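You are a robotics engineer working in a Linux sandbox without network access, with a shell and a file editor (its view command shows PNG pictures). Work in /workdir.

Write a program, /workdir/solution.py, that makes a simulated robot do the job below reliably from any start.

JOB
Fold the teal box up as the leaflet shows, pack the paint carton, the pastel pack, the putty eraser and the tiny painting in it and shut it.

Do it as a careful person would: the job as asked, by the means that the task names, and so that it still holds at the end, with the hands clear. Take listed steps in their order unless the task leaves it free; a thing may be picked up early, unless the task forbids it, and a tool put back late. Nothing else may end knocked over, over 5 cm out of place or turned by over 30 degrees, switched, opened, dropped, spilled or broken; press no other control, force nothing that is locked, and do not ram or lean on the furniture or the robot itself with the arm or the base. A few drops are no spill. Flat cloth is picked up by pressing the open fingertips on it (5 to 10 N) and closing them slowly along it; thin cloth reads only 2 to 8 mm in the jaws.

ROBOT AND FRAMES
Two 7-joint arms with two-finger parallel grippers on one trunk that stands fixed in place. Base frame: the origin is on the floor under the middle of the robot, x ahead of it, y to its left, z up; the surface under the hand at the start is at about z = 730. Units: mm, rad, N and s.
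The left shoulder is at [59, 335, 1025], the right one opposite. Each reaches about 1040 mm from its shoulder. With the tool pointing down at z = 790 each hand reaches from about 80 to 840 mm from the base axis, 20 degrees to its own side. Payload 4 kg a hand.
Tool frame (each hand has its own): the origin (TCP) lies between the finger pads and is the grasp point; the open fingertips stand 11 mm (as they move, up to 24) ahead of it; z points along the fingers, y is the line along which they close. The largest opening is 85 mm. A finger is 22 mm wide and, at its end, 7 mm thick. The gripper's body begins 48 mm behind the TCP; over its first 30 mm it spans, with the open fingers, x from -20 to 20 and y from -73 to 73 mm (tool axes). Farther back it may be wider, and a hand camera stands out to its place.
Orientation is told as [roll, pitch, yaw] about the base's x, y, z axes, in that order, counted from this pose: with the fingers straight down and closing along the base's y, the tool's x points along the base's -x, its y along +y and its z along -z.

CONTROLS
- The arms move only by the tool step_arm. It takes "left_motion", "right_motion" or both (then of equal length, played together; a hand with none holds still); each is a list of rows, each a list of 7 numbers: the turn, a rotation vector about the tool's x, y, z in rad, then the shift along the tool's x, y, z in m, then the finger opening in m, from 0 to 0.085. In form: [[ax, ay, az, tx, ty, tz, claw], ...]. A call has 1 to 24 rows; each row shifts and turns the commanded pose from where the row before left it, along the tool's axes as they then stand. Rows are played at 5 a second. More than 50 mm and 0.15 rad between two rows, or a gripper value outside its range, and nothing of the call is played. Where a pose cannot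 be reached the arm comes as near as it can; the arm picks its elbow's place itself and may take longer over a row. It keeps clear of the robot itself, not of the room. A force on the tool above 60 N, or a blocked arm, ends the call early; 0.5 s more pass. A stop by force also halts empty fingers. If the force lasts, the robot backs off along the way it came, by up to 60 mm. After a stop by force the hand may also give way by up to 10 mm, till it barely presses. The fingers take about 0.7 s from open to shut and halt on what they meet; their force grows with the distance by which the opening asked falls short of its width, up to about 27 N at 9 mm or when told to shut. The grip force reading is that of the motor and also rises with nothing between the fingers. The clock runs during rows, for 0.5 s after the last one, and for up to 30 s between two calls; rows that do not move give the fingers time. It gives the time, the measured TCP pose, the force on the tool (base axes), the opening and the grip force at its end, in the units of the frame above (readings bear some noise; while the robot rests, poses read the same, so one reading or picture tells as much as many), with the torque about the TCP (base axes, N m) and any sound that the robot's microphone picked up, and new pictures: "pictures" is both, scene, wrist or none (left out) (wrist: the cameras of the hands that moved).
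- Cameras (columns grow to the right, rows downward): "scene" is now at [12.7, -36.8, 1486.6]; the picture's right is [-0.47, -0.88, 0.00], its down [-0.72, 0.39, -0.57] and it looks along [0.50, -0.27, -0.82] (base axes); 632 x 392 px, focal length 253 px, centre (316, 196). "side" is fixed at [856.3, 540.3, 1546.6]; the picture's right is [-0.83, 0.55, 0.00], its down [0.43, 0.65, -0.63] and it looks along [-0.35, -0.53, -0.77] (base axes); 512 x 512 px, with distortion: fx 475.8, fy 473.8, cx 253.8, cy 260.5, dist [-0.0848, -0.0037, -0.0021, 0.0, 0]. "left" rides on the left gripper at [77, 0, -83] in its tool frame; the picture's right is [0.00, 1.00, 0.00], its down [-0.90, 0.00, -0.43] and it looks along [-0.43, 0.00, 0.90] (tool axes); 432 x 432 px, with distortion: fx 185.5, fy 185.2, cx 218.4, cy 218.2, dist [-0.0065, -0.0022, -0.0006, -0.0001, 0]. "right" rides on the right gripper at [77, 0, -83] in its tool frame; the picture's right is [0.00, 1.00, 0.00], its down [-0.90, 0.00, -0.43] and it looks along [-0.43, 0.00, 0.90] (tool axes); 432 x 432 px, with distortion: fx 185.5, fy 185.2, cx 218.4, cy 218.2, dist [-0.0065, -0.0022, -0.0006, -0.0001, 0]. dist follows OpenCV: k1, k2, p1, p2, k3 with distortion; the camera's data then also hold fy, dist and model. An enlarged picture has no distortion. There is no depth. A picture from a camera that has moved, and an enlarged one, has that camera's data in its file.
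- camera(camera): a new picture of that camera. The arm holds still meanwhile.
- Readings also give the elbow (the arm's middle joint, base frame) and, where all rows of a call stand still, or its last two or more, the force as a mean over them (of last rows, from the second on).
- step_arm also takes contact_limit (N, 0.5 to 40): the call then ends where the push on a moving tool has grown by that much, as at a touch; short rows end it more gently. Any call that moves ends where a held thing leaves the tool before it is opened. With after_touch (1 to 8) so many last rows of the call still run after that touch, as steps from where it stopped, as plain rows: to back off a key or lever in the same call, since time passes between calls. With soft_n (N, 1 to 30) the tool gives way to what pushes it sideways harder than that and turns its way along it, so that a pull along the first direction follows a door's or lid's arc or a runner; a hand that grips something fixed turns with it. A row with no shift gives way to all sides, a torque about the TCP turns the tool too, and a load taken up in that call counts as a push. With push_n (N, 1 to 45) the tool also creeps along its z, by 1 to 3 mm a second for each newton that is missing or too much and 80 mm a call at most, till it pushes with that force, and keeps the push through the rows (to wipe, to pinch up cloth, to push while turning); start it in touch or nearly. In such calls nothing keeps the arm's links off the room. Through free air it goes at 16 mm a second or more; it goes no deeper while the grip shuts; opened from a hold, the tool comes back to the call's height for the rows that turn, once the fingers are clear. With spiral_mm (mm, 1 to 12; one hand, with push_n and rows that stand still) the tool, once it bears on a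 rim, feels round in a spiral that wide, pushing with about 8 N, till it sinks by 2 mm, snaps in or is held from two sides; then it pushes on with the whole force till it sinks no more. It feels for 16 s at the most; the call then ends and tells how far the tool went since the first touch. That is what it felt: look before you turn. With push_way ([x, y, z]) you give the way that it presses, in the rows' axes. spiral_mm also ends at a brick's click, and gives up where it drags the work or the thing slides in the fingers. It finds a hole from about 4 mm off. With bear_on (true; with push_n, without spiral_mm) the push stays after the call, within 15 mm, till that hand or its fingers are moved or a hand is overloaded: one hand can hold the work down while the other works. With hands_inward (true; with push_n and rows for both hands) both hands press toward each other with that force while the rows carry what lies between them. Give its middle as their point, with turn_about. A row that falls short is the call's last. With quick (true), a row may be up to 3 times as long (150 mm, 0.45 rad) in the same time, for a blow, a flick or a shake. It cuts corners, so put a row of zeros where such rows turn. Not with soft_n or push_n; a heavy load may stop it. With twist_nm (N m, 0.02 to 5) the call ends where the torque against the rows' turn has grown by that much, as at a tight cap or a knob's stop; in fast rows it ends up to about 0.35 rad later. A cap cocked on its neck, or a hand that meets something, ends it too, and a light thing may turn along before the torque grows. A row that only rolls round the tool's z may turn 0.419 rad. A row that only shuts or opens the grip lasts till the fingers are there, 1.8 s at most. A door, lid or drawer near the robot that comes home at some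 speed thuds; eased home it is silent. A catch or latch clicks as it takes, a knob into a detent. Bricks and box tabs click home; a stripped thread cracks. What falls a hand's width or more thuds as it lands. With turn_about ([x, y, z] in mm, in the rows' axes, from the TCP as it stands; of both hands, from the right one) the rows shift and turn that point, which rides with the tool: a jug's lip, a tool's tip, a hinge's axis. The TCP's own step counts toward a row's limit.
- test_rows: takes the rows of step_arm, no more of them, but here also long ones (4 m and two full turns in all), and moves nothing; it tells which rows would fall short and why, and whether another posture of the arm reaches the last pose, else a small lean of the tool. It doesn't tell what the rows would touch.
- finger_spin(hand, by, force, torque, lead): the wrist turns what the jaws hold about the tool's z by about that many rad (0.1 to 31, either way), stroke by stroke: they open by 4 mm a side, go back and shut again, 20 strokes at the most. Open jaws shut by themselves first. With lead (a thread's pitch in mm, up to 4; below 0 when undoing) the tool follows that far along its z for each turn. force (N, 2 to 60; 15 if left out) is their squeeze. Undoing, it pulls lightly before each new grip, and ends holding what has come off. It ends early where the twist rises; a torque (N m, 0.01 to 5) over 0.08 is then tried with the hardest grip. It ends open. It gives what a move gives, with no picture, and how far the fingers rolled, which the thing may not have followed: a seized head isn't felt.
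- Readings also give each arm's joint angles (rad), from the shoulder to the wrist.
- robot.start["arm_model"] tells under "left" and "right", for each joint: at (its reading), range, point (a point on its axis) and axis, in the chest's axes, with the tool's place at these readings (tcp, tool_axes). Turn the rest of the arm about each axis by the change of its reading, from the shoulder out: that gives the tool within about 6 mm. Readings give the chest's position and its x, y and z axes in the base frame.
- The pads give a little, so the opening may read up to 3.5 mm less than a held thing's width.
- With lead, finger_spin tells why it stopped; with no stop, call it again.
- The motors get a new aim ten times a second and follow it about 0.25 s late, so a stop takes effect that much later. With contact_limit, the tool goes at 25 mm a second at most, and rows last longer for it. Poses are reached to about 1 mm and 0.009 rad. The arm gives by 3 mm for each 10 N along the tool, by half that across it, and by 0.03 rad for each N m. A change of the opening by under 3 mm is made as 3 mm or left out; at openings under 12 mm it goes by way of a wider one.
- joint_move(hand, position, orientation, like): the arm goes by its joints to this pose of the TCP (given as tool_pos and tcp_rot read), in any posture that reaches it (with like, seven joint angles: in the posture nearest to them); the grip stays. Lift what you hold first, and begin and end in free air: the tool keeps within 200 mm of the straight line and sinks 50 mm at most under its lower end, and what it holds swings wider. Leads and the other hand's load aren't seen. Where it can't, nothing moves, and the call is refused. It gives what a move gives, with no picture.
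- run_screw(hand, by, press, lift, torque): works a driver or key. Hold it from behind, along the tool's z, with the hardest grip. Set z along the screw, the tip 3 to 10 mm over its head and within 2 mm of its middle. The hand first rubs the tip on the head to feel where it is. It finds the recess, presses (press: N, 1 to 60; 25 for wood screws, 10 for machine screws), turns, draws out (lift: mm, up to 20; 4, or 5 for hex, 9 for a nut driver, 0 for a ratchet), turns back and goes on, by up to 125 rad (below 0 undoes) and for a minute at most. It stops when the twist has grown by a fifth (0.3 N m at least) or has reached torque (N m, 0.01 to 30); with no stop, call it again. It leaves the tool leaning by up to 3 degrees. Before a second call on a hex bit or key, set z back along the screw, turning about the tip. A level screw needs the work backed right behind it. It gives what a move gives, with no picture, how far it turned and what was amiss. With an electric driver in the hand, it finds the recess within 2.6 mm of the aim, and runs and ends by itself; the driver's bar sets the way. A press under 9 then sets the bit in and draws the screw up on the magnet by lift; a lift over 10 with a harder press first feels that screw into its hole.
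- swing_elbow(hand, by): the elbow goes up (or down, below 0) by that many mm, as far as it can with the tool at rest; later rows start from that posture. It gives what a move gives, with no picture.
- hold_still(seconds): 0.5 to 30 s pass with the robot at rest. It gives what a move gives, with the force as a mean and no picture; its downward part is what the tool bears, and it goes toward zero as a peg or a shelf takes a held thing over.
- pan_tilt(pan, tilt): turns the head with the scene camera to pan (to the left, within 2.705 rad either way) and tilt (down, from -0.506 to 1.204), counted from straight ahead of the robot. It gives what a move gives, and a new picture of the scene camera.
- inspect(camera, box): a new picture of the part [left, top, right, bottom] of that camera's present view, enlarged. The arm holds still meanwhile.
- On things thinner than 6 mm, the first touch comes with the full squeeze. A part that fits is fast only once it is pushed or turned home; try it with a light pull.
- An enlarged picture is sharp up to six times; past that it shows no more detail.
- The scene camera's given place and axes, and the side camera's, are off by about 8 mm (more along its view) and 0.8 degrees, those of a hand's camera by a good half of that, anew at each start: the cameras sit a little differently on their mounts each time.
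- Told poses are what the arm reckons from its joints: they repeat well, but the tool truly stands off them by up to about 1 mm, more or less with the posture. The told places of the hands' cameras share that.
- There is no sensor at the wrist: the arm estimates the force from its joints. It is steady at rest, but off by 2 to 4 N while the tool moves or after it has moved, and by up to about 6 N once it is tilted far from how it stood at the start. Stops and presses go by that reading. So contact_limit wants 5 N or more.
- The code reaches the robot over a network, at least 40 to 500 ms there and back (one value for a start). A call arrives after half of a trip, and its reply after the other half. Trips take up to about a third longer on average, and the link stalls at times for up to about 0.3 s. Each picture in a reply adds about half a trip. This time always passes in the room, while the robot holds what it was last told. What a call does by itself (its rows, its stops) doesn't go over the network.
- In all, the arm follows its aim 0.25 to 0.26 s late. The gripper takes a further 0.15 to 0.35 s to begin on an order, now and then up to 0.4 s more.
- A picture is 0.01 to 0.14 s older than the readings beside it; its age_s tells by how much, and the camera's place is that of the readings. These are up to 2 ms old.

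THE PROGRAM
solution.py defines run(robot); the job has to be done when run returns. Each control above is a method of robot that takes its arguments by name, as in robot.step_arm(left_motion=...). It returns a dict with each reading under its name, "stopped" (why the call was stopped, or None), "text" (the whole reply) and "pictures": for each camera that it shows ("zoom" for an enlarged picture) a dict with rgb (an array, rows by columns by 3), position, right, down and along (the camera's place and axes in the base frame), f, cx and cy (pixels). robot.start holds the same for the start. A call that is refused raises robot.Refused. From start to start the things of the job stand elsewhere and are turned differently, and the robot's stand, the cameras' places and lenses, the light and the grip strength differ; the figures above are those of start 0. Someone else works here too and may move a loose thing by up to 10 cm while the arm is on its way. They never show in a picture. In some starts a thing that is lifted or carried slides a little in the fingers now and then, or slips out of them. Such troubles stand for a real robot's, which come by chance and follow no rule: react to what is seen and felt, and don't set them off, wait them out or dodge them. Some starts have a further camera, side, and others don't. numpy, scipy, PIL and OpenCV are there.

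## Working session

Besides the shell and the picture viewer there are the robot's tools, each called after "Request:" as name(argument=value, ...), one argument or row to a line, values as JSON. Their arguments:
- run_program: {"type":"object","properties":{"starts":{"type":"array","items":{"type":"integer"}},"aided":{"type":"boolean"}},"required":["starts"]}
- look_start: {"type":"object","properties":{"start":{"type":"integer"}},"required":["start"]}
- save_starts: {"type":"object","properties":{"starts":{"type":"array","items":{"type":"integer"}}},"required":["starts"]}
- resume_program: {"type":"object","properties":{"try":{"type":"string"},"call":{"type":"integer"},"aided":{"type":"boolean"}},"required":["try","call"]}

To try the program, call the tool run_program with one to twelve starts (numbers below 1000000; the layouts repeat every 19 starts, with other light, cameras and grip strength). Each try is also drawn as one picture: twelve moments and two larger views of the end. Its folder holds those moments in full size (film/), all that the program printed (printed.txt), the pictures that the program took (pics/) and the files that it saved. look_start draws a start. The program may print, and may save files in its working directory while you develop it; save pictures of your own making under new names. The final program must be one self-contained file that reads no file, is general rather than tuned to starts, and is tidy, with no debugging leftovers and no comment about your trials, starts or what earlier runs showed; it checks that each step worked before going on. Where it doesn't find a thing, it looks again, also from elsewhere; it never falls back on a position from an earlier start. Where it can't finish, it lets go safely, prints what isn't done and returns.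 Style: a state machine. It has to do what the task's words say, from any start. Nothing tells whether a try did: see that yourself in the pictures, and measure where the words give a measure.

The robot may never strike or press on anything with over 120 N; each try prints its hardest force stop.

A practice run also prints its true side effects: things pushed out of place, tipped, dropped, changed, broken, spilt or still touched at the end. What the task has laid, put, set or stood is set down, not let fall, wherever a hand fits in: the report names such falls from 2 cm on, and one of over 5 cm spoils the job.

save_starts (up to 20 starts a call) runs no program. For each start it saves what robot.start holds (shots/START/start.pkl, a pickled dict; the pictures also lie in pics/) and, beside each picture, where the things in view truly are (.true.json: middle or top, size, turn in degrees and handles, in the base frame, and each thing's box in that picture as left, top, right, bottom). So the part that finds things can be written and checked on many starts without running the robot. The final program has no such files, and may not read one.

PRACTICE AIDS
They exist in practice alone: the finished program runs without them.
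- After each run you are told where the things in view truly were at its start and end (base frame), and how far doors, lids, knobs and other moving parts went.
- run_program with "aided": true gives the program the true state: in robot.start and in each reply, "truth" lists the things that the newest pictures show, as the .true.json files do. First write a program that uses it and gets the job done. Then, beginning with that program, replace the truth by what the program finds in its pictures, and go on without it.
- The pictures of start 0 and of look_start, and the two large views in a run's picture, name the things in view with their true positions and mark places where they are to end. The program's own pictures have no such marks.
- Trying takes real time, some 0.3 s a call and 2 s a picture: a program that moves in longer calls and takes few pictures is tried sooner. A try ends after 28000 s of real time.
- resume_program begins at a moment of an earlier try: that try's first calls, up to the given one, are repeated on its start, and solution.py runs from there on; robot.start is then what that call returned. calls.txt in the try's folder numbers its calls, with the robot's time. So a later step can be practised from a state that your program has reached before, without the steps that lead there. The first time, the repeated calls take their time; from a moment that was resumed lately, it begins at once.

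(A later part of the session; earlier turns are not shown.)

```bash
cd /workdir; cat dev/lib2.py
```

```text
import numpy as np, cv2, json, pickle
from scipy.spatial.transform import Rotation as Rot
np.set_printoptions(precision=1,suppress=True,linewidth=200)
R0=np.diag([-1.,1,-1])
def rpy(v): return Rot.from_euler('xyz',v).as_matrix()@R0
def rot(ax,deg):
    ax=np.array(ax,float); return Rot.from_rotvec(ax/np.linalg.norm(ax)*np.radians(deg)).as_matrix()
X,Y,Z=np.eye(3)
def A(*a): return np.array(a,float)
def sin(a): return np.sin(np.radians(a))
def cos(a): return np.cos(np.radians(a))
def down(yaw): return rot(Z,yaw)@R0
def tipz(w): return 24-57.15*(.9957-np.sqrt(1-(w/114.3-.0924)**2))
L,R='left','right'
class Rig:
    def __init__(s,robot):
        s.r=robot;s.st=robot.start;s.cmd={};s.w={};s.cams=dict(robot.start.get('pictures') or {})
        for h in(L,R):
            s.sync(h);s.w[h]=0 if s.st[h+'_width']<12 else min(85,s.st[h+'_width'])
    def pose(s,h): return np.array(s.st[h+'_tool_pos'],float),rpy(s.st[h+'_tcp_rot'])
    def sync(s,h): s.cmd[h]=s.pose(h)
    def force(s,h): return np.array(s.st[h+'_wrist_force'])
    def play(s,paths,step=40,turn=.13,settle=0,**kw):
        hs=list(paths);n=len(paths[hs[0]]);rows={h:[] for h in hs};ends={h:[] for h in hs}
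        cur={h:s.cmd[h]+(s.w[h],) for h in hs}
        for i in range(n):
            k=1
            for h in hs:
                p,Q,w=paths[h][i]
                k=max(k,int(np.ceil(max(np.linalg.norm(p-cur[h][0])/step,Rot.from_matrix(cur[h][1].T@Q).magnitude()/turn)-1e-6)))
            for h in hs:
                p,Q,w=paths[h][i];p0,Ra,w0=cur[h];w=w0 if w is None else w
                rv=Rot.from_matrix(Ra.T@Q).as_rotvec()
                for j in range(k):
                    Ri=Ra@Rot.from_rotvec(rv*j/k).as_matrix()
                    rows[h].append([float(x) for x in list(rv/k)+list(Ri.T@(p-p0)/k/1000)+[w/1000]])
                    ends[h].append((p0+(p-p0)*(j+1)/k,Ra@Rot.from_rotvec(rv*(j+1)/k).as_matrix()))
                cur[h]=(np.array(p,float),Q,w)
        for h in hs:
            rows[h]+=[[0]*6+[cur[h][2]/1000]]*settle;ends[h]+=[ends[h][-1]]*settle
        N=len(rows[hs[0]])
        for i in range(0,N,24):
            s.st=s.r.step_arm(**{h+'_motion':rows[h][i:i+24] for h in hs},**kw)
            for h in hs:
                s.cmd[h]=ends[h][min(i+24,N)-1];s.w[h]=rows[h][min(i+24,N)-1][6]*1000
            s.notes()
            if 'out of reach' in s.st['text']: raise RuntimeError('reach')
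            if s.st['stopped'] or 'push_n' in kw or 'soft_n' in kw:
                for h in hs: s.sync(h)
            if s.st['stopped']:
                if 'left the tool' in s.st['stopped']: print('  LEFT TOOL')
                elif 'as much as was asked' not in s.st['stopped']: raise RuntimeError(s.st['stopped'])
                break
        return s.st
    def go(s,h,*poses,**kw): return s.play({h:list(poses)},**kw)
    def rel(s,h,d,w=None,**kw): return s.go(h,(s.cmd[h][0]+np.array(d,float),s.cmd[h][1],w),**kw)
    def wait(s,t):
        while t>0: s.st=s.r.hold_still(seconds=max(.5,min(30,t)));t-=30;s.notes()
    def notes(s):
        for l in s.st['text'].split('\n'):
            if not l.startswith(('time','left_','right_','chest','head','left joints','right joints','stopped','stops so')): print('  NOTE',l)
    def posture(s,h,like):
        s.st=s.r.joint_move(hand=h,position=list(s.st[h+'_tool_pos']),orientation=list(s.st[h+'_tcp_rot']),like=like);s.sync(h)
class Box:
    def __init__(s,c,yaw): s.set(c,yaw)
    def set(s,c,yaw): s.c=A(c[0],c[1],730);s.yaw=yaw;s.R=rot(Z,yaw)
    def p(s,u,v,z=0): return s.c+s.R@A(u,v,z)
    def inv(s,p): return s.R.T@(np.array(p)-s.c)
    def tip(s,t,Q,w=0,off=None):
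        Rw=s.R@Q; return (s.p(*t)-Rw@(A(0,0,tipz(w)) if off is None else A(*off)),Rw,w)
def project(c,P):
    d=np.asarray(P,float)-np.array(c['position'])
    x=d@np.array(c['right']);y=d@np.array(c['down']);z=d@np.array(c['along'])
    x=x/z;y=y/z
    if 'dist' in c:
        k1,k2,p1,p2,k3=c['dist'];r2=x*x+y*y;g=1+k1*r2+k2*r2*r2+k3*r2**3
        x,y=x*g+2*p1*x*y+p2*(r2+2*x*x),y*g+p1*(r2+2*y*y)+2*p2*x*y
    return np.stack([x*c['f']+c['cx'],y*c.get('fy',c['f'])+c['cy']],-1)
PIV={'back wall':(0,81.5),'front wall':(0,-81.6),'right side':(101.5,0),'left side':(-101.5,0)}
SH={'left side':'LS','right side':'RS','left front ear':'LF','right front ear':'RF','left back ear':'LB','right back ear':'RB','front wall':'FW','wall top':'WT','inner wall':'IW','back wall':'BW','lid':'LID','lid flap':'FL','left lid wing':'LW','right lid wing':'RW'}
class Dev(Rig):
    def __init__(s,robot):
        super().__init__(robot);s.B=Box((0,0),0);s.ang={};s.old={};s.bear={}
        if 'side' not in s.cams: s.cams['side']=dict(position=A(856,540,1547),right=A(-.834,.5518,0),down=A(.4269,.6451,-.6337),along=A(-.3497,-.5285,-.7736),f=475.,cx=254,cy=260,rgb=np.zeros((512,512)))
    def show(s,h,tag=''):
        p,Q=s.pose(h);B=s.B
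        print(f'{tag:>10} {h[0]} t{s.st["time"]:.0f} tip',B.inv(p+Q@A(0,0,tipz(s.st[h+'_width']))),'e',B.R.T@(s.cmd[h][0]-p),'F',B.R.T@s.force(h),'w',s.st[h+'_width'],'el',int(s.st[h+'_elbow'][1]))
    def absorb(s,r,tag,update=True):
        th={x['name']:x for x in r.get('truth',[])}
        for n,x in th.items():
            if 'now' in x: s.ang[SH[n[9:]]]=x['now']
        if 'teal box' in th and update:
            b=th['teal box'];P=[b['centre'][:2]];M=[(0,0)]
            for n,m in PIV.items():
                if 'teal box '+n in th: P.append(th['teal box '+n]['pivot'][:2]);M.append(m)
            P=np.array(P);M=np.array(M,float);yaw=b['yaw']
            if len(P)>2:
                p=P-P.mean(0);m=M-M.mean(0);yaw=np.degrees(np.arctan2((m[:,0]*p[:,1]-m[:,1]*p[:,0]).sum(),(m*p).sum()))
            s.B.set(P.mean(0)-rot(Z,yaw)[:2,:2]@M.mean(0),yaw)
        seen=[SH[n[9:]] for n,x in th.items() if 'now' in x]
        print(f'{tag:>10} t{s.st["time"]:.0f} box',s.B.c[:2],round(s.B.yaw,1),'tilt',th.get('teal box',{}).get('tilt'),' '.join(f'{n}={a:.0f}' for n,a in s.ang.items() if abs(a-s.old.get(n,0))>.7));s.old=dict(s.ang)
        s.th=th
    def look(s,tag='',cam='side',P=None,half=None,update=True):
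        if P is None and half is None: r=s.r.camera(camera=cam)
        else:
            if cam in(L,R):
                p,Q=s.pose(cam);c=dict(position=p+Q@A(77,0,-83),right=Q@Y,down=Q@A(-.903,0,-.43),along=Q@A(-.43,0,.903),f=185.5,cx=218,cy=218);W=H=432
            else: c=s.cams[cam];H,W=c['rgb'].shape[:2]
            half=half or 100;q=project(c,s.B.p(*(P or (0,0))));hw=half*W/H
            q=np.clip(q,[hw,half],[W-hw,H-half])
            r=s.r.inspect(camera=cam,box=[int(q[0]-hw),int(q[1]-half),int(q[0]+hw),int(q[1]+half)])
        s.absorb(r,tag,update)
    def yaw_of(s,h):
        x=s.cmd[h][1][:,0];a=np.degrees(np.arctan2(-x[1],-x[0]));lo=-90 if h==L else 0
        return (a-lo)%360+lo
    def travel(s,h,pose,z=130,settle=1):
        """up, across (turning within the hand's yaw range), down"""
        s.sync(h);p0,Q0=s.cmd[h];p,Q,w=pose;zt=730+z
        y0=s.yaw_of(h);x=Q[:,0];lo=-90 if h==L else 0;y1=(np.degrees(np.arctan2(-x[1],-x[0]))-lo)%360+lo
        a=A(p0[0],p0[1],max(p0[2],zt));b=A(p[0],p[1],max(p[2],zt))
        path=[(a,Q0,None)]
        if abs(y1-y0)>120: path.append(((a+b)/2,down((y0+y1)/2),w))
        s.go(h,*path,(b,Q,w),pose,settle=settle)
    def hold(s,h,t,Q,w,n,z=130,top=3,bias=(0,0)):
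        s.travel(h,s.B.tip((t[0],t[1],top+3),Q,w),z);f0=s.force(h)
        way=[float(x) for x in s.cmd[h][1].T@-Z]
        s.rel(h,[0,0,0],settle=7,push_n=n,bear_on=True,push_way=way)
        0
        if bias is not None:
            f=s.force(h)-f0+s.B.R@A(*bias,0);f[2]=0
            s.rel(h,f*.5,settle=2,push_n=n,bear_on=True,push_way=way);s.show(h,'held')
    def release(s,h,up=30):
        f=max(0,s.force(h)[2]);s.sync(h)
        s.rel(h,[0,0,.5*f+2],step=5);s.rel(h,[0,0,up],settle=1);s.sync(h)
    def carry(s,c,yaw,sq=2.0):
        B=s.B;E={L:(A(0,322,0),Y,down(90)),R:(A(0,-184,0),-Y,down(90))}
        at=lambda b,h,gap,z:b.tip(E[h][0]+E[h][1]*(11+gap)+Z*z,E[h][2])
        s.play({h:[at(B,h,10,110),at(B,h,10,10)] for h in E},settle=1)
        s.play({h:[at(B,h,10,1),at(B,h,-sq,1)] for h in E},step=5,settle=2);s.show(L);s.show(R)
        bs=[Box(B.c[:2]+(A(*c)-B.c[:2])*t,B.yaw+(yaw-B.yaw)*t) for t in np.linspace(0,1,9)[1:]]
        s.play({h:[at(b,h,-sq,1) for b in bs] for h in E},step=10,settle=2);B.set(c,yaw);s.show(L);s.show(R)
        s.play({h:[at(B,h,8,1),at(B,h,8,110)] for h in E},settle=1)
    def lift(s,h,hinge,out,Ln,Q,top=55,N=13,z=130):
        B=s.B;hinge=A(*hinge,0);out=A(*out,0);lead=(TIP@Q.T@out).min()
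        at=lambda r,zz:B.tip(hinge+out*(r-lead)+Z*zz,Q)
        s.travel(h,at(Ln+6,5),z)
        s.rel(h,[0,0,-9],contact_limit=5)
        z0=B.inv(s.pose(h)[0]+s.pose(h)[1]@A(0,0,24))[2];d=B.R@out;f0=s.force(h)
        s.go(h,at(Ln-4,z0),step=5,settle=1)
        for i in range(8):
            f=(s.force(h)-f0)@d;up=max(0,B.inv(s.pose(h)[0]+s.pose(h)[1]@A(0,0,24))[2]-z0)
            if f>N and up<.7: break
            s.rel(h,-d*np.clip((N+1-f)*.5,0,4)-Z*up,settle=1)
        s.show(h,'pushed');print('z0',z0)
        p0=s.cmd[h][0];e=(s.pose(h)[0]-p0)@d;r=Ln-e
        s.go(h,*[(p0+d*r*(cos(a)-1)+Z*r*sin(a),s.cmd[h][1],0) for a in np.linspace(0,top,13)[1:]],step=5,settle=1);0
        s.look('top',update=False);s.go(h,at(Ln*cos(top)+8,Ln*sin(top)+8),at(Ln+6,Ln*sin(top)+8),at(Ln+6,3),step=10,settle=1)
    def fold_path(s,hinge,out,Ln,Q,a0,a1):
        hinge=A(*hinge,0);out=A(*out,0);P=[];V=(FINGER-A(0,0,24))@Q.T;vo=V@out;vz=V[:,2]
        for a in np.linspace(a0,a1,int(abs(a1-a0)/8)+2):
            depth=np.interp(a,[90,140],[18,13])
            z=max(3,1.5+Ln*sin(a)-depth if a<=90 else 1.5+(Ln-depth)*sin(a)-1.5*cos(a))
            ez=1.5+Ln*sin(a)-1.5*cos(a);m=vz+z<=ez+.5
            o=((z+vz[m]-1.5)*cos(a)/sin(a)+1.5/sin(a)-vo[m]).max()
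            P.append(s.B.tip(hinge+out*o+Z*z,Q))
        return P
    def press(s,h,path,n=2,**kw):
        s.go(h,*path,settle=2,**kw);p,Q,w=path[-1]
        for i in range(n): s.go(h,(s.cmd[h][0]+np.clip(p-s.pose(h)[0],-5,5),Q,w),settle=2)
    def fold(s,h,hinge,out,Ln,Q,top,dwell=12,z=130,N=13):
        s.lift(h,hinge,out,Ln,Q,z=z,N=N)
        s.press(h,s.fold_path(hinge,out,Ln,Q,10,top),step=8);s.wait(dwell);s.show(h,'over');s.look('over',update=False)
        s.go(h,*s.fold_path(hinge,out,Ln,Q,top,75),step=10);s.rel(h,[0,0,40]);s.look('rest')
    def ear(s,h,su,sv,Q,top=150,r=36,zt=14,dwell=12):
        H=A(101.5*su,78.2*sv,zt);V=FINGER[FINGER[:,2]>24-(48-zt)]@Q.T
        def at(a,gap=0):
            e=A(-su*sin(a),sv*cos(a),0);n=A(su*cos(a),sv*sin(a),0)
            k=np.exp(-(V@n-(V@n).min())/1.5);c=(k*(V@e)).sum()/k.sum()
            return s.B.tip(H+e*(r-c)+n*(1.5+gap-(V@n).min()),Q)
        s.travel(h,at(-20,10),z=100)
        s.press(h,[at(a) for a in np.linspace(-20,top,18)]);s.wait(dwell);s.show(h,'ear');s.look('over',update=False)
        s.go(h,*[at(a) for a in np.linspace(top,70,8)]);s.rel(h,[0,0,60]);s.look('rest')
    def jaws(s,Po,Pi,u=0,yaw=180):
        d=Pi-Po;w=float(np.linalg.norm(d));tau=np.degrees(np.arctan2(d[1],d[0]));m=(Po+Pi)/2
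        return s.B.tip((u,m[0],m[1]),rot(X,tau)@down(yaw),w)
FINGER=np.array([(x,y*(7 if z>17 else 12),z) for x in(-11,11) for y in(-1,1) for z in np.arange(-16,24.1,.5)])
TIP=FINGER[FINGER[:,2]>23.9]
dr=lambda a:A(-cos(a),sin(a))
def chain(F,T,r):
    return A(-81.6,1.5)+48.1*dr(F)+6.8*dr(F+T/3)+r*dr(F+T)+1.5*dr(F+T-90)
def nudge(g,h,su,v,Q):
    a=((101.5*su,v),(su,0),48.3,Q)
    P=g.fold_path(*a,55,92);g.travel(h,P[0],z=100);g.go(h,*P,step=10,settle=1);g.wait(5);g.show(h,'nudge')
    g.go(h,*P[::-1][:3]);g.rel(h,[0,0,50]);g.look('nudged')
def front(g):
    B=g.B
    g.travel(R,B.tip((0,-190,100),down(180)));g.posture(R,[0.92,0.65,0.6,1.7,-0.55,1.0,-0.04])
    g.lift(R,(0,-136.5),(0,-1),45.5,down(180),top=95,z=100);g.look('lifted',update=False)
    tau=30;c=A(cos(tau),sin(tau));P=[]
    for F,T,w,t in[(0,25,0,9),(0,45,0,9),(10,55,0,8),(25,60,0,7),(40,62,10,7),(55,65,30,7),(70,68,42,5),(82,70,42,2),(90,72,42,0)]:
        Pi=chain(F,T,45)-16*dr(max(F+T,90-tau))-t*c;Pi[1]=max(Pi[1],5)
        P.append(g.jaws(Pi-c*max(w,1e-3),Pi))
    p,Q,w=P[0]
    g.go(R,(p+B.R@A(0,-25,10),Q,0),(p+B.R@A(0,-15,0),Q,0),settle=1);g.show(R)
    for k in (0,3,6): g.go(R,*P[k:k+3],step=6,settle=1);g.look('up',update=False)
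    r=32
    for Ts in([80,90,100],[110,120,130],[140,150,160]):
        g.go(R,*[g.jaws(A(-83.1,np.interp(T,[70,100,160],[45,37,20])),chain(90,T,r)) for T in Ts],step=3,turn=.04,settle=2);g.show(R);g.look(str(Ts[-1]),update=False)
    g.go(R,B.tip((0,-74,12),down(180),18),step=3,settle=2);g.show(R);g.look('low',update=False)
    g.go(R,B.tip((0,-78,14),down(180),0),settle=4);g.show(R);g.look('pinch',P=(0,-70,30),half=45)
    g.rel(R,[0,0,0],w=30,settle=2);g.look('open');g.rel(R,[0,0,70]);g.look('free',P=(0,-70,30),half=45)
def chain2(F,W,I,r):
    return A(-81.6,1.5)+48.1*dr(F)+6.8*dr(F+W)+r*dr(F+W+I)+1.5*dr(F+W+I-90)
def front2(g,N=12):
    B=g.B;Q=down(180);d=B.R@-Y;f0=g.force(R)
    g.go(R,B.tip((0,-150,3),Q),step=8,settle=1)
    for i in range(8):
        f=(g.force(R)-f0)@d
        if f>N: break
        g.rel(R,-d*np.clip((N+1-f)*.5,1.5,4),settle=1)
    g.show(R,'pushed');g.look(update=False)
    p0=g.cmd[R][0];r=55-(g.pose(R)[0]-p0)@d
    for as_ in([5,10,15,20,25],[30,35,40,45,50]):
        g.go(R,*[(p0+d*r*(cos(a)-1)+Z*r*sin(a),g.cmd[R][1],0) for a in as_],step=5,settle=1);g.show(R);g.look('lift',update=False)
    g.go(R,*g.fold_path((0,-81.6),(0,-1),50,Q,50,89),step=6,settle=1);g.show(R);g.wait(3);g.look('FW up',update=False)
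    g.go(R,B.tip((0,-135,35),Q),B.tip((0,-135,70),Q),settle=1);g.look('rest')
def roll(g):
    B=g.B;tau=30;c=A(cos(tau),sin(tau));P=[]
    for F,I,w,t in[(45,45,0,12),(60,52,15,7),(72,62,36,5),(82,72,42,2),(90,82,42,0)]:
        Pi=chain2(F,I/10,I,29)-t*c;P.append(g.jaws(Pi-c*max(w,1e-3),Pi))
    g.go(R,P[0],settle=1);g.show(R)
    g.go(R,*P[1:],step=6,settle=1);g.show(R);g.look('up',update=False)
    r=32
    for Ts in([95,105,115],[125,135],[145,155]):
        g.go(R,*[g.jaws(A(-83.1,np.interp(T,[90,115,160],[43,36,20])),chain2(90,max(10,T-100),min(T-10,100),r)) for T in Ts],step=3,turn=.04,settle=2);g.show(R);g.look(str(Ts[-1]),update=False)
    g.go(R,B.tip((0,-74,14),down(180),18),step=3,settle=2);g.show(R);g.look('low',update=False)
    g.go(R,B.tip((0,-78,14),down(180),0),settle=4);g.show(R);g.look('pinch',P=(0,-70,30),half=45)
    g.rel(R,[0,0,0],w=30,settle=2);g.look('open');g.rel(R,[0,0,70]);g.look('free',P=(0,-70,30),half=45)
def front2(g):
    B=g.B;Q=down(180)
    g.go(R,B.tip((0,-195,70),Q),B.tip((0,-146,70),Q,70),settle=3)
    g.go(R,B.tip((0,-146,12),Q,70),settle=1)
    g.go(R,B.tip((0,-139,12),Q,40),B.tip((0,-136.5,12),Q,15),B.tip((0,-136.5,12),Q,0),settle=4);g.show(R);g.look('pinched',update=False)
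    def at(F):
        t=np.interp(F,[0,30,60],[0,0,20]);h=A(-81.6,1.5)+54.9*dr(F)+10.5*dr(90+t)
        return B.tip((0,h[0],h[1]),rot(X,-t)@Q)
    for Fs in([5,10,15],[20,25,30],[40,50,60]):
        g.go(R,*[at(F) for F in Fs],step=5,settle=1);g.show(R);g.look('lift',update=False)
    g.rel(R,[0,0,0],w=50,settle=3);g.look('let go',update=False);g.go(R,B.tip((0,-130,100),Q,50),B.tip((0,-165,100),Q,0),B.tip((0,-165,5),Q,0),settle=1);g.look('rest')
    g.go(R,*g.fold_path((0,-81.6),(0,-1),50,Q,20,89),step=6,settle=1);g.show(R);g.wait(3);g.look('FW up',update=False)
    g.go(R,B.tip((0,-135,35),Q),B.tip((0,-135,70),Q),settle=1);g.look('rest')
def back(g):
    B=g.B
    T=rot(X,25)@down(90)
    g.hold(R,(0,-30),T,85,35);g.look()
    g.ear(L,1,1,down(0),top=152);g.ear(L,-1,1,down(0),top=152)
    g.travel(L,B.tip((0,350,100),down(0)));g.release(R)
    g.hold(R,(-45,205),T,85,40,bias=(6,0));g.look()
    g.fold(L,(97.2,205),(1,0),39,down(180),158)
    g.travel(L,B.tip((0,380,100),down(90)));g.release(R)
    g.hold(R,(30,205),T,70,40,bias=(-6,0));g.look()
    g.fold(L,(-97.2,205),(-1,0),39,down(0),158)
    g.travel(L,B.tip((0,400,100),down(0)));g.release(R)
    g.hold(R,(0,215),T,85,40,bias=(0,6));g.look()
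    g.lift(L,(0,282.1),(0,1),40,down(0),top=90)
    g.release(R)
    g.hold(R,(0,-25),down(90),85,25);g.look()
    Q=down(0)
    g.go(L,B.tip((0,340,70),Q),B.tip((0,290,70),Q,70),settle=3)
    g.go(L,B.tip((0,290,12),Q,70),settle=1)
    g.go(L,B.tip((0,284,12),Q,40),B.tip((0,282,12),Q,15),B.tip((0,282,12),Q,0),settle=4);g.show(L);g.look('pinched',update=False)
    at=lambda F:B.tip((0,81.5+200.6*cos(F),12+200.6*sin(F)),Q)
    for Fs in([4,8,12,16],[20,25,30,35,40]):
        g.go(L,*[at(F) for F in Fs],step=12,settle=1);g.show(L);g.look('lift',update=False)
    g.go(L,*[at(F) for F in(35,30,25,20,16)],step=12,settle=1);g.show(L)
    g.rel(L,[0,0,0],w=60,settle=3);g.rel(L,[0,0,50],settle=1);g.look('let go',update=False)
    Q=rot(X,-25)@down(0)
    g.go(L,B.tip((0,340,120),Q,0),B.tip((0,320,15),Q,0),settle=1)
    P=g.fold_path((0,81.5),(0,1),200.6,Q,10,91)
    g.go(L,*P,step=15,settle=1);g.show(L);g.wait(10);g.look('BW up',update=False)
    g.go(L,*g.fold_path((0,81.5),(0,1),200.6,Q,91,40),step=15,settle=1);g.look('rest');g.release(R)
er=lambda a:A(cos(a),sin(a))
def lidpt(BW,LID,r): return A(81.5,1.5)+48.2*er(BW)+r*er(BW+LID)+1.5*er(BW+LID-90)
def ljaws(g,Po,Pi):
    d=Pi-Po;w=float(np.linalg.norm(d));tau=np.degrees(np.arctan2(d[1],-d[0]));m=(Po+Pi)/2
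    return g.B.tip((0,m[0],m[1]),rot(X,-tau)@down(0),w)
def raise_back(g):
    B=g.B;Q=down(0)
    def at(F,ex=3):
        t=np.interp(F,[30,62],[0,25]);h=A(81.5,1.5)+(200.6+ex*min(1,F/15))*er(F)+10.5*er(90+t)
        return B.tip((0,h[0],h[1]),rot(X,t)@Q)
    for Fs in([4,8,12,16,20,25,30],[35,40,45,50,56,62]):
        g.go(L,*[at(F) for F in Fs],step=12,settle=1);g.show(L);g.look('lift',update=False)
    g.go(L,*[at(F,0) for F in(55,50,45,40,35,30)],step=12,settle=1);g.show(L)
    g.rel(L,[0,0,0],w=60,settle=3);g.rel(L,[0,0,50],settle=1);g.look('let go',update=False)
def low_push(g,a0):
    B=g.B;Q=rot(X,-60)@down(0);c=A(-.5,.866)
    at=lambda p:B.tip((0,)+tuple(p-7*c),Q)
    g.travel(L,at(A(81.5,1.5)+235*er(a0-8)),z=200)
    g.go(L,at(A(81.5,1.5)+180*er(a0-8)),*[at(A(81.5,1.5)+180*er(a)) for a in np.arange(a0,66,8)],step=15,settle=1);g.show(L);g.look('end',update=False)
    for k in([(55,15,100),(65,15,65)],[(78,15,35),(90,15,15)]):
        g.go(L,*[at(lidpt(*x)) for x in k],step=10,settle=1);g.show(L);g.look('low',update=False)
    return at
def shut(g):
    B=g.B;T=rot(X,25)@down(90)
    g.travel(R,B.tip((0,-110,38),T),z=100);g.go(R,B.tip((0,-93,38),T),settle=1)
    low_push(g,55);g.show(R)
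    for k in([(25,25,40),(40,35,36)],[(50,45,36),(60,60,38)],[(70,75,40)]):
        g.go(L,*[ljaws(g,A(83.5,z),lidpt(90,a,r)) for a,r,z in k],step=6,turn=.06,settle=2);g.show(L);g.show(R);g.look(str(k[-1][0]),update=False)
    g.press(L,[ljaws(g,A(83.5,40),lidpt(90,70,75))],n=1);g.look('70')
    g.go(R,B.tip((0,-125,45),T),B.tip((0,-125,74),down(90)),settle=1);g.show(L);g.look('R off')
    H=A(81.5,49.6)+152.4*er(160)
    def at(FL,dz=0):
        t=H+40*er(160+FL)+1.5*er(70+FL);return B.tip((0,t[0]-11,t[1]-8+dz),down(90))
    for k in([45,55,65,75],[85,95,101]):
        g.go(R,*[at(a) for a in k],step=4,settle=2);g.show(R);g.show(L);g.look('tuck',update=False)
    for a in(74,78,82):
        g.go(L,ljaws(g,A(83.5,38),lidpt(90,a,75)),step=3,settle=2);g.show(L);g.show(R);g.look(str(a),update=False)
    g.go(R,B.tip((0,-100,60),down(90)),B.tip((0,-100,100),down(90)),B.tip((0,-55,100),down(90)),settle=1);g.look('R off')
    g.go(R,B.tip((0,-55,60),down(90)),B.tip((0,-55,48),down(90)),step=6,settle=2);g.show(R);g.wait(10);g.look('pressed')
    g.rel(L,[0,20,60]);g.look('L off');g.rel(R,[0,0,80]);g.look('R off');g.wait(20);g.look('end',P=(0,0,40),half=70)
def tuck(g):
    B=g.B;B0=Box(B.c[:2],B.yaw)
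    def lk(t):
        g.look(t);B.set(B0.c[:2],B0.yaw)
    g.press(L,[ljaws(g,A(84,40),lidpt(90,70,75))],n=1);lk('70')
    H=A(81.5,49.6)+152.4*er(160)
    def at(FL,dz=0):
        t=H+40*er(160+FL)+1.5*er(70+FL);return B.tip((0,t[0]-11,max(53,t[1]-8+dz)),down(90))
    for k in([45,55,65,75],[85,95,99]):
        g.go(R,*[at(a) for a in k],step=4,settle=2);g.show(R);g.show(L);lk('tuck')
    g.press(R,[B.tip((0,-70.5-11,53),down(90))],n=1);g.show(R);lk('in')
    for a in(76,82,86,90):
        g.go(L,ljaws(g,A(85,38),lidpt(90,a,74)),step=3,settle=2);g.show(L);g.show(R);lk(str(a))
    g.go(R,B.tip((0,-90,55),down(90)),step=2);lk('R off')
    g.go(R,B.tip((0,-100,60),down(90)),B.tip((0,-100,100),down(90)),B.tip((0,-55,100),down(90)),settle=1);g.look('R up')
    g.go(R,B.tip((0,-55,60),down(90)),B.tip((0,-55,48),down(90)),step=6,settle=2);g.show(R);g.wait(10);g.look('pressed')
    g.rel(L,[0,20,60]);g.look('L off');g.rel(R,[0,0,120]);g.look('R off');g.wait(20);g.look('end',P=(0,0,40),half=70)
```

```bash
cd /workdir; cat dev/e11.py; echo ------; cat dev/e14.py; echo -----; cat dev/e15.py; echo -----; cat dev/e16.py; echo ----; cat dev/e17.py; echo ---; cat dev/e18.py; echo ----; cat dev/x1.py; echo ----; cat dev/vt.py; echo; cat dev/kin.py; ls runs
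```

```text
def run(robot):
    g=Dev(robot);B=g.B;g.absorb(robot.start,'start')
    g.carry((480,95),0);g.travel(L,B.tip((-170,20,100),down(0)));g.look('carried')
    g.hold(R,(45,0),down(180),85,40,bias=(-6,0));g.look()
    g.fold(L,(-101.5,0),(-1,0),48.3,down(0),147)
    g.release(R);g.travel(R,B.tip((170,-20,100),down(90)))
    g.hold(L,(-45,0),down(0),85,40,bias=(6,0));g.look()
    g.fold(R,(101.5,-20),(1,0),48.3,down(90),149)
    g.release(L)
    g.hold(L,(0,50),rot(X,-35)@down(90),85,35);g.look()
    g.ear(R,1,-1,down(90),top=152);g.ear(R,-1,-1,down(90),top=152)
    front(g)
------
def run(robot):
    g=Dev(robot);B=g.B;g.look('start');g.w[L]=85;g.w[R]=0
    g.release(L);Q=rot(Y,-30)@down(0)
    g.go(L,(g.cmd[L][0]+A(-100,0,80),g.cmd[L][1],0));g.go(L,B.tip((-100,0,100),Q),B.tip((-70,-77,80),Q),B.tip((-60,-77,64),Q),settle=1)
    g.rel(L,[0,0,-12],contact_limit=5);g.show(L)
    for i in range(6):
        g.play({L:[(g.cmd[L][0]-3*Z,g.cmd[L][1],0)],R:[(g.cmd[R][0]-1.5*Z,g.cmd[R][1],0)]},settle=2);g.show(L);g.show(R);g.look(update=False)
        if g.force(L)[2]>35: break
    g.wait(10);g.look('held',update=False)
    g.release(L);g.look('L off',update=False)
    g.sync(R);g.rel(R,[0,0,0],w=30,settle=2);g.look('open');g.rel(R,[0,0,70]);g.look('free',P=(0,-70,30),half=45)
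-----
def run(robot):
    g=Dev(robot);B=g.B;g.look('start');g.w[L]=0;g.w[R]=0
    def peek():
        g.travel(L,B.tip((-40,40,35),rot(X,-55)@down(90)),z=120);g.look('in',cam=L,P=(-57,-74,3),half=40);g.travel(L,B.tip((-170,60,120),down(0)))
    g.rel(R,[0,-100,50],w=0);peek()
    g.travel(R,B.tip((0,-77,62),down(90)));g.rel(R,[0,0,-12],contact_limit=5);g.show(R)
    for i in range(8):
        g.rel(R,[0,0,-4],settle=2);g.show(R);g.look(update=False)
        if g.force(R)[2]>42: break
    g.wait(10);g.look('held');print(g.st['text']);g.release(R);g.look('free')
    g.rel(R,[0,-100,50]);peek()
-----
def run(robot):
    g=Dev(robot);B=g.B;g.look('start')
    back(g)
----
def run(robot):
    g=Dev(robot);B=g.B;g.look('start');g.w[L]=0
    raise_back(g);at=low_push(g,30);g.wait(10);g.look(update=False)
    g.go(L,at(lidpt(65,15,40)),at(A(200,90)),at(A(300,130)),step=15);g.look('rest');g.release(R)
    shut(g)
---
def run(robot):
    g=Dev(robot);B=g.B;g.look('start');tuck(g)
----
def run(robot):
    g=Rig(robot);np.set_printoptions(precision=2,suppress=True,linewidth=200)
    th={t['name']:t for t in robot.start['truth']};b=th['teal box'];B=Frame(*b['centre'][:2],b['yaw'],730)
    g.play({h:[g.aim[h]._replace(p=vec(*g.aim[h].p[:2],1080))] for h in(L,R)})
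    for h,p,like in((L,(470,230,1080),[-0.15,0.31,-0.54,1.42,0.16,1.45,1.18]),(R,(470,-290,1080),[0.78,0.33,0.86,1.48,-0.27,1.42,-1.5])):
        g.state=robot.joint_move(hand=h,position=list(p),orientation=[0,0,np.pi/2],like=like);g.sync(h)
        print(h,g.state['time'],g.state[h+'_joint angles'],g.state[h+'_elbow'],g.state['stopped'])
    g.play({L:[Pose(vec(470,420,1080),down(90),85)],R:[Pose(vec(470,-320,1080),turn(X,-10)@down(90),85)]},settle=2)
    g.picture(L);g.picture(R)
    g.play({L:[Pose(vec(470,230,1080),down(90),85)],R:[Pose(vec(470,-50,1080),down(90),85)]},settle=2)
    g.picture(L);g.picture(R)
    c=B.to_base((0,60,0))
    g.go(R,Pose(vec(430,-280,1060),down(90),85))
    for yaw,z in((0,1000),(180,1040),(90,930)):
        g.travel(L,Pose(vec(*c[:2],z)-down(yaw)[:,0]*65,down(yaw),85),1040);g.picture(L)
    g.travel(L,Pose(vec(430,380,1060),down(90),85),1040)
    for yaw,z in((180,1040),(270,1000),(90,930)):
        g.travel(R,Pose(vec(*c[:2],z)-down(yaw)[:,0]*65,down(yaw),85),1040);g.picture(R)
    g.picture(R,(150,30,290,170))
    g.travel(R,Pose(vec(430,-280,1060),down(90),85),1040)
    for n in('paint carton','pastel pack','putty eraser','tiny painting'):
        if n in th and th[n]['centre'][0]<650:
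            g.travel(R,Pose(vec(*th[n]['centre'][:2],830),down(90),85),900);g.picture(R)
    print(g.state['time'])
----
import json,glob,pickle,time,os
exec(''.join(open('/workdir/src/'+f).read() for f in sorted(os.listdir('/workdir/src')) if f[0] in 'abcd'))
np.set_printoptions(precision=2,suppress=True,linewidth=200)
CT=np.array([[0,1,0],[-.9026,0,-.4305],[-.4305,0,.9026]]).T
def load(f,mounts):
    c=json.load(open(f[:-4]+'.json'));c={k:np.array(v) if isinstance(v,list) else v for k,v in c.items()};c['rgb']=cv2.imread(f)[:,:,::-1].copy()
    ax=np.array([c['right'],c['down'],c['along']]).T@CT.T
    return View(c,Pose(None,ax,85),mounts['left' if 'left' in f else 'right'])
def draw(v,box,S=2):
    im=cv2.resize(v.camera['rgb'][:,:,::-1],None,fx=S,fy=S,interpolation=cv2.INTER_CUBIC)
    for p in v.project(box.face_edges(v.eye()).points): cv2.circle(im,tuple(int(x) for x in ((p+.5)*S-.5)*16),12,(255,0,255),-1,cv2.LINE_AA,4)
    return im

import pickle,numpy as np
from scipy.spatial.transform import Rotation as Rot
np.set_printoptions(precision=2,suppress=True,linewidth=200)
st=pickle.load(open('/workdir/shots/0/start.pkl','rb'));AM=st['arm_model'];CH=np.array(st['chest position'])
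R0=np.diag([-1.,1,-1])
def rot(ax,deg):
    ax=np.array(ax,float); return Rot.from_rotvec(ax/np.linalg.norm(ax)*np.radians(deg)).as_matrix()
X,Y,Z=np.eye(3)
def down(yaw): return rot(Z,yaw)@R0
def fk(h,q):
    m=AM[h];Rm=np.eye(3);t=np.zeros(3);P=[];Ax=[]
    for i in range(7):
        p=Rm@np.array(m['point'][i])+t;a=Rm@np.array(m['axis'][i]);a/=np.linalg.norm(a);P.append(p+CH);Ax.append(a)
        r=Rot.from_rotvec(a*(q[i]-m['at'][i])).as_matrix();Rm=r@Rm;t=r@(t-p)+p
    Q=Rm@np.array(m['tool_axes']).T
    return Rm@np.array(m['tcp'])+t+CH,Q,np.array(P),np.array(Ax)
def ik(h,q,p,Q,n=60):
    q=np.array(q,float);rg=np.array(AM[h]['range'])
    for i in range(n):
        p0,Q0,P,Ax=fk(h,q);e=np.r_[(p-p0)/1000,Rot.from_matrix(Q@Q0.T).as_rotvec()*.3]
        if np.linalg.norm(e)<1e-4:break
        J=np.vstack([np.cross(Ax,p0-P).T/1000,Ax.T*.3]);d=J.T@np.linalg.solve(J@J.T+1e-5*np.eye(6),e)
        q=np.clip(q+d*min(1,.15/abs(d).max()),rg[:,0],rg[:,1])
    return q,np.linalg.norm(e)*1000,P
if __name__=='__main__':
    for h,q in(('left',[.2,.6,-.5,1.3,.3,1.3,.9]),('right',[.5,.5,.7,1.5,-.4,1.3,-1.1])):
        for p,Q in ([((470,230,1080),down(90)),((470,420,1080),down(90)),((400,100,950),down(0)),((550,100,950),down(180))] if h=='left' else [((470,-320,1080),rot(X,-10)@down(90)),((470,-50,1080),down(90)),((550,50,950),down(180)),((470,150,950),down(270))]):
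            r,e,P=ik(h,q,np.array(p,float),Q);print(h,p,r,round(e,1),P[3].round())
002_start0
003_start0
004_start0
005_start0
006_start0
007_start0
008_start0
009_start0
010_start0
011_start0
012_start0
013_start0
014_start0
015_start0
016_start0
017_start0
018_start0
019_start5
020_start0
021_start0
022_start0
023_start0
024_start0
025_start0
026_start0
027_start0
028_start0
029_start0
030_start0
031_start0
032_start0
033_start0
034_start0
035_start0
036_start0
037_start20
037_start28
037_start30
038_start20
038_start30
038_start31
```

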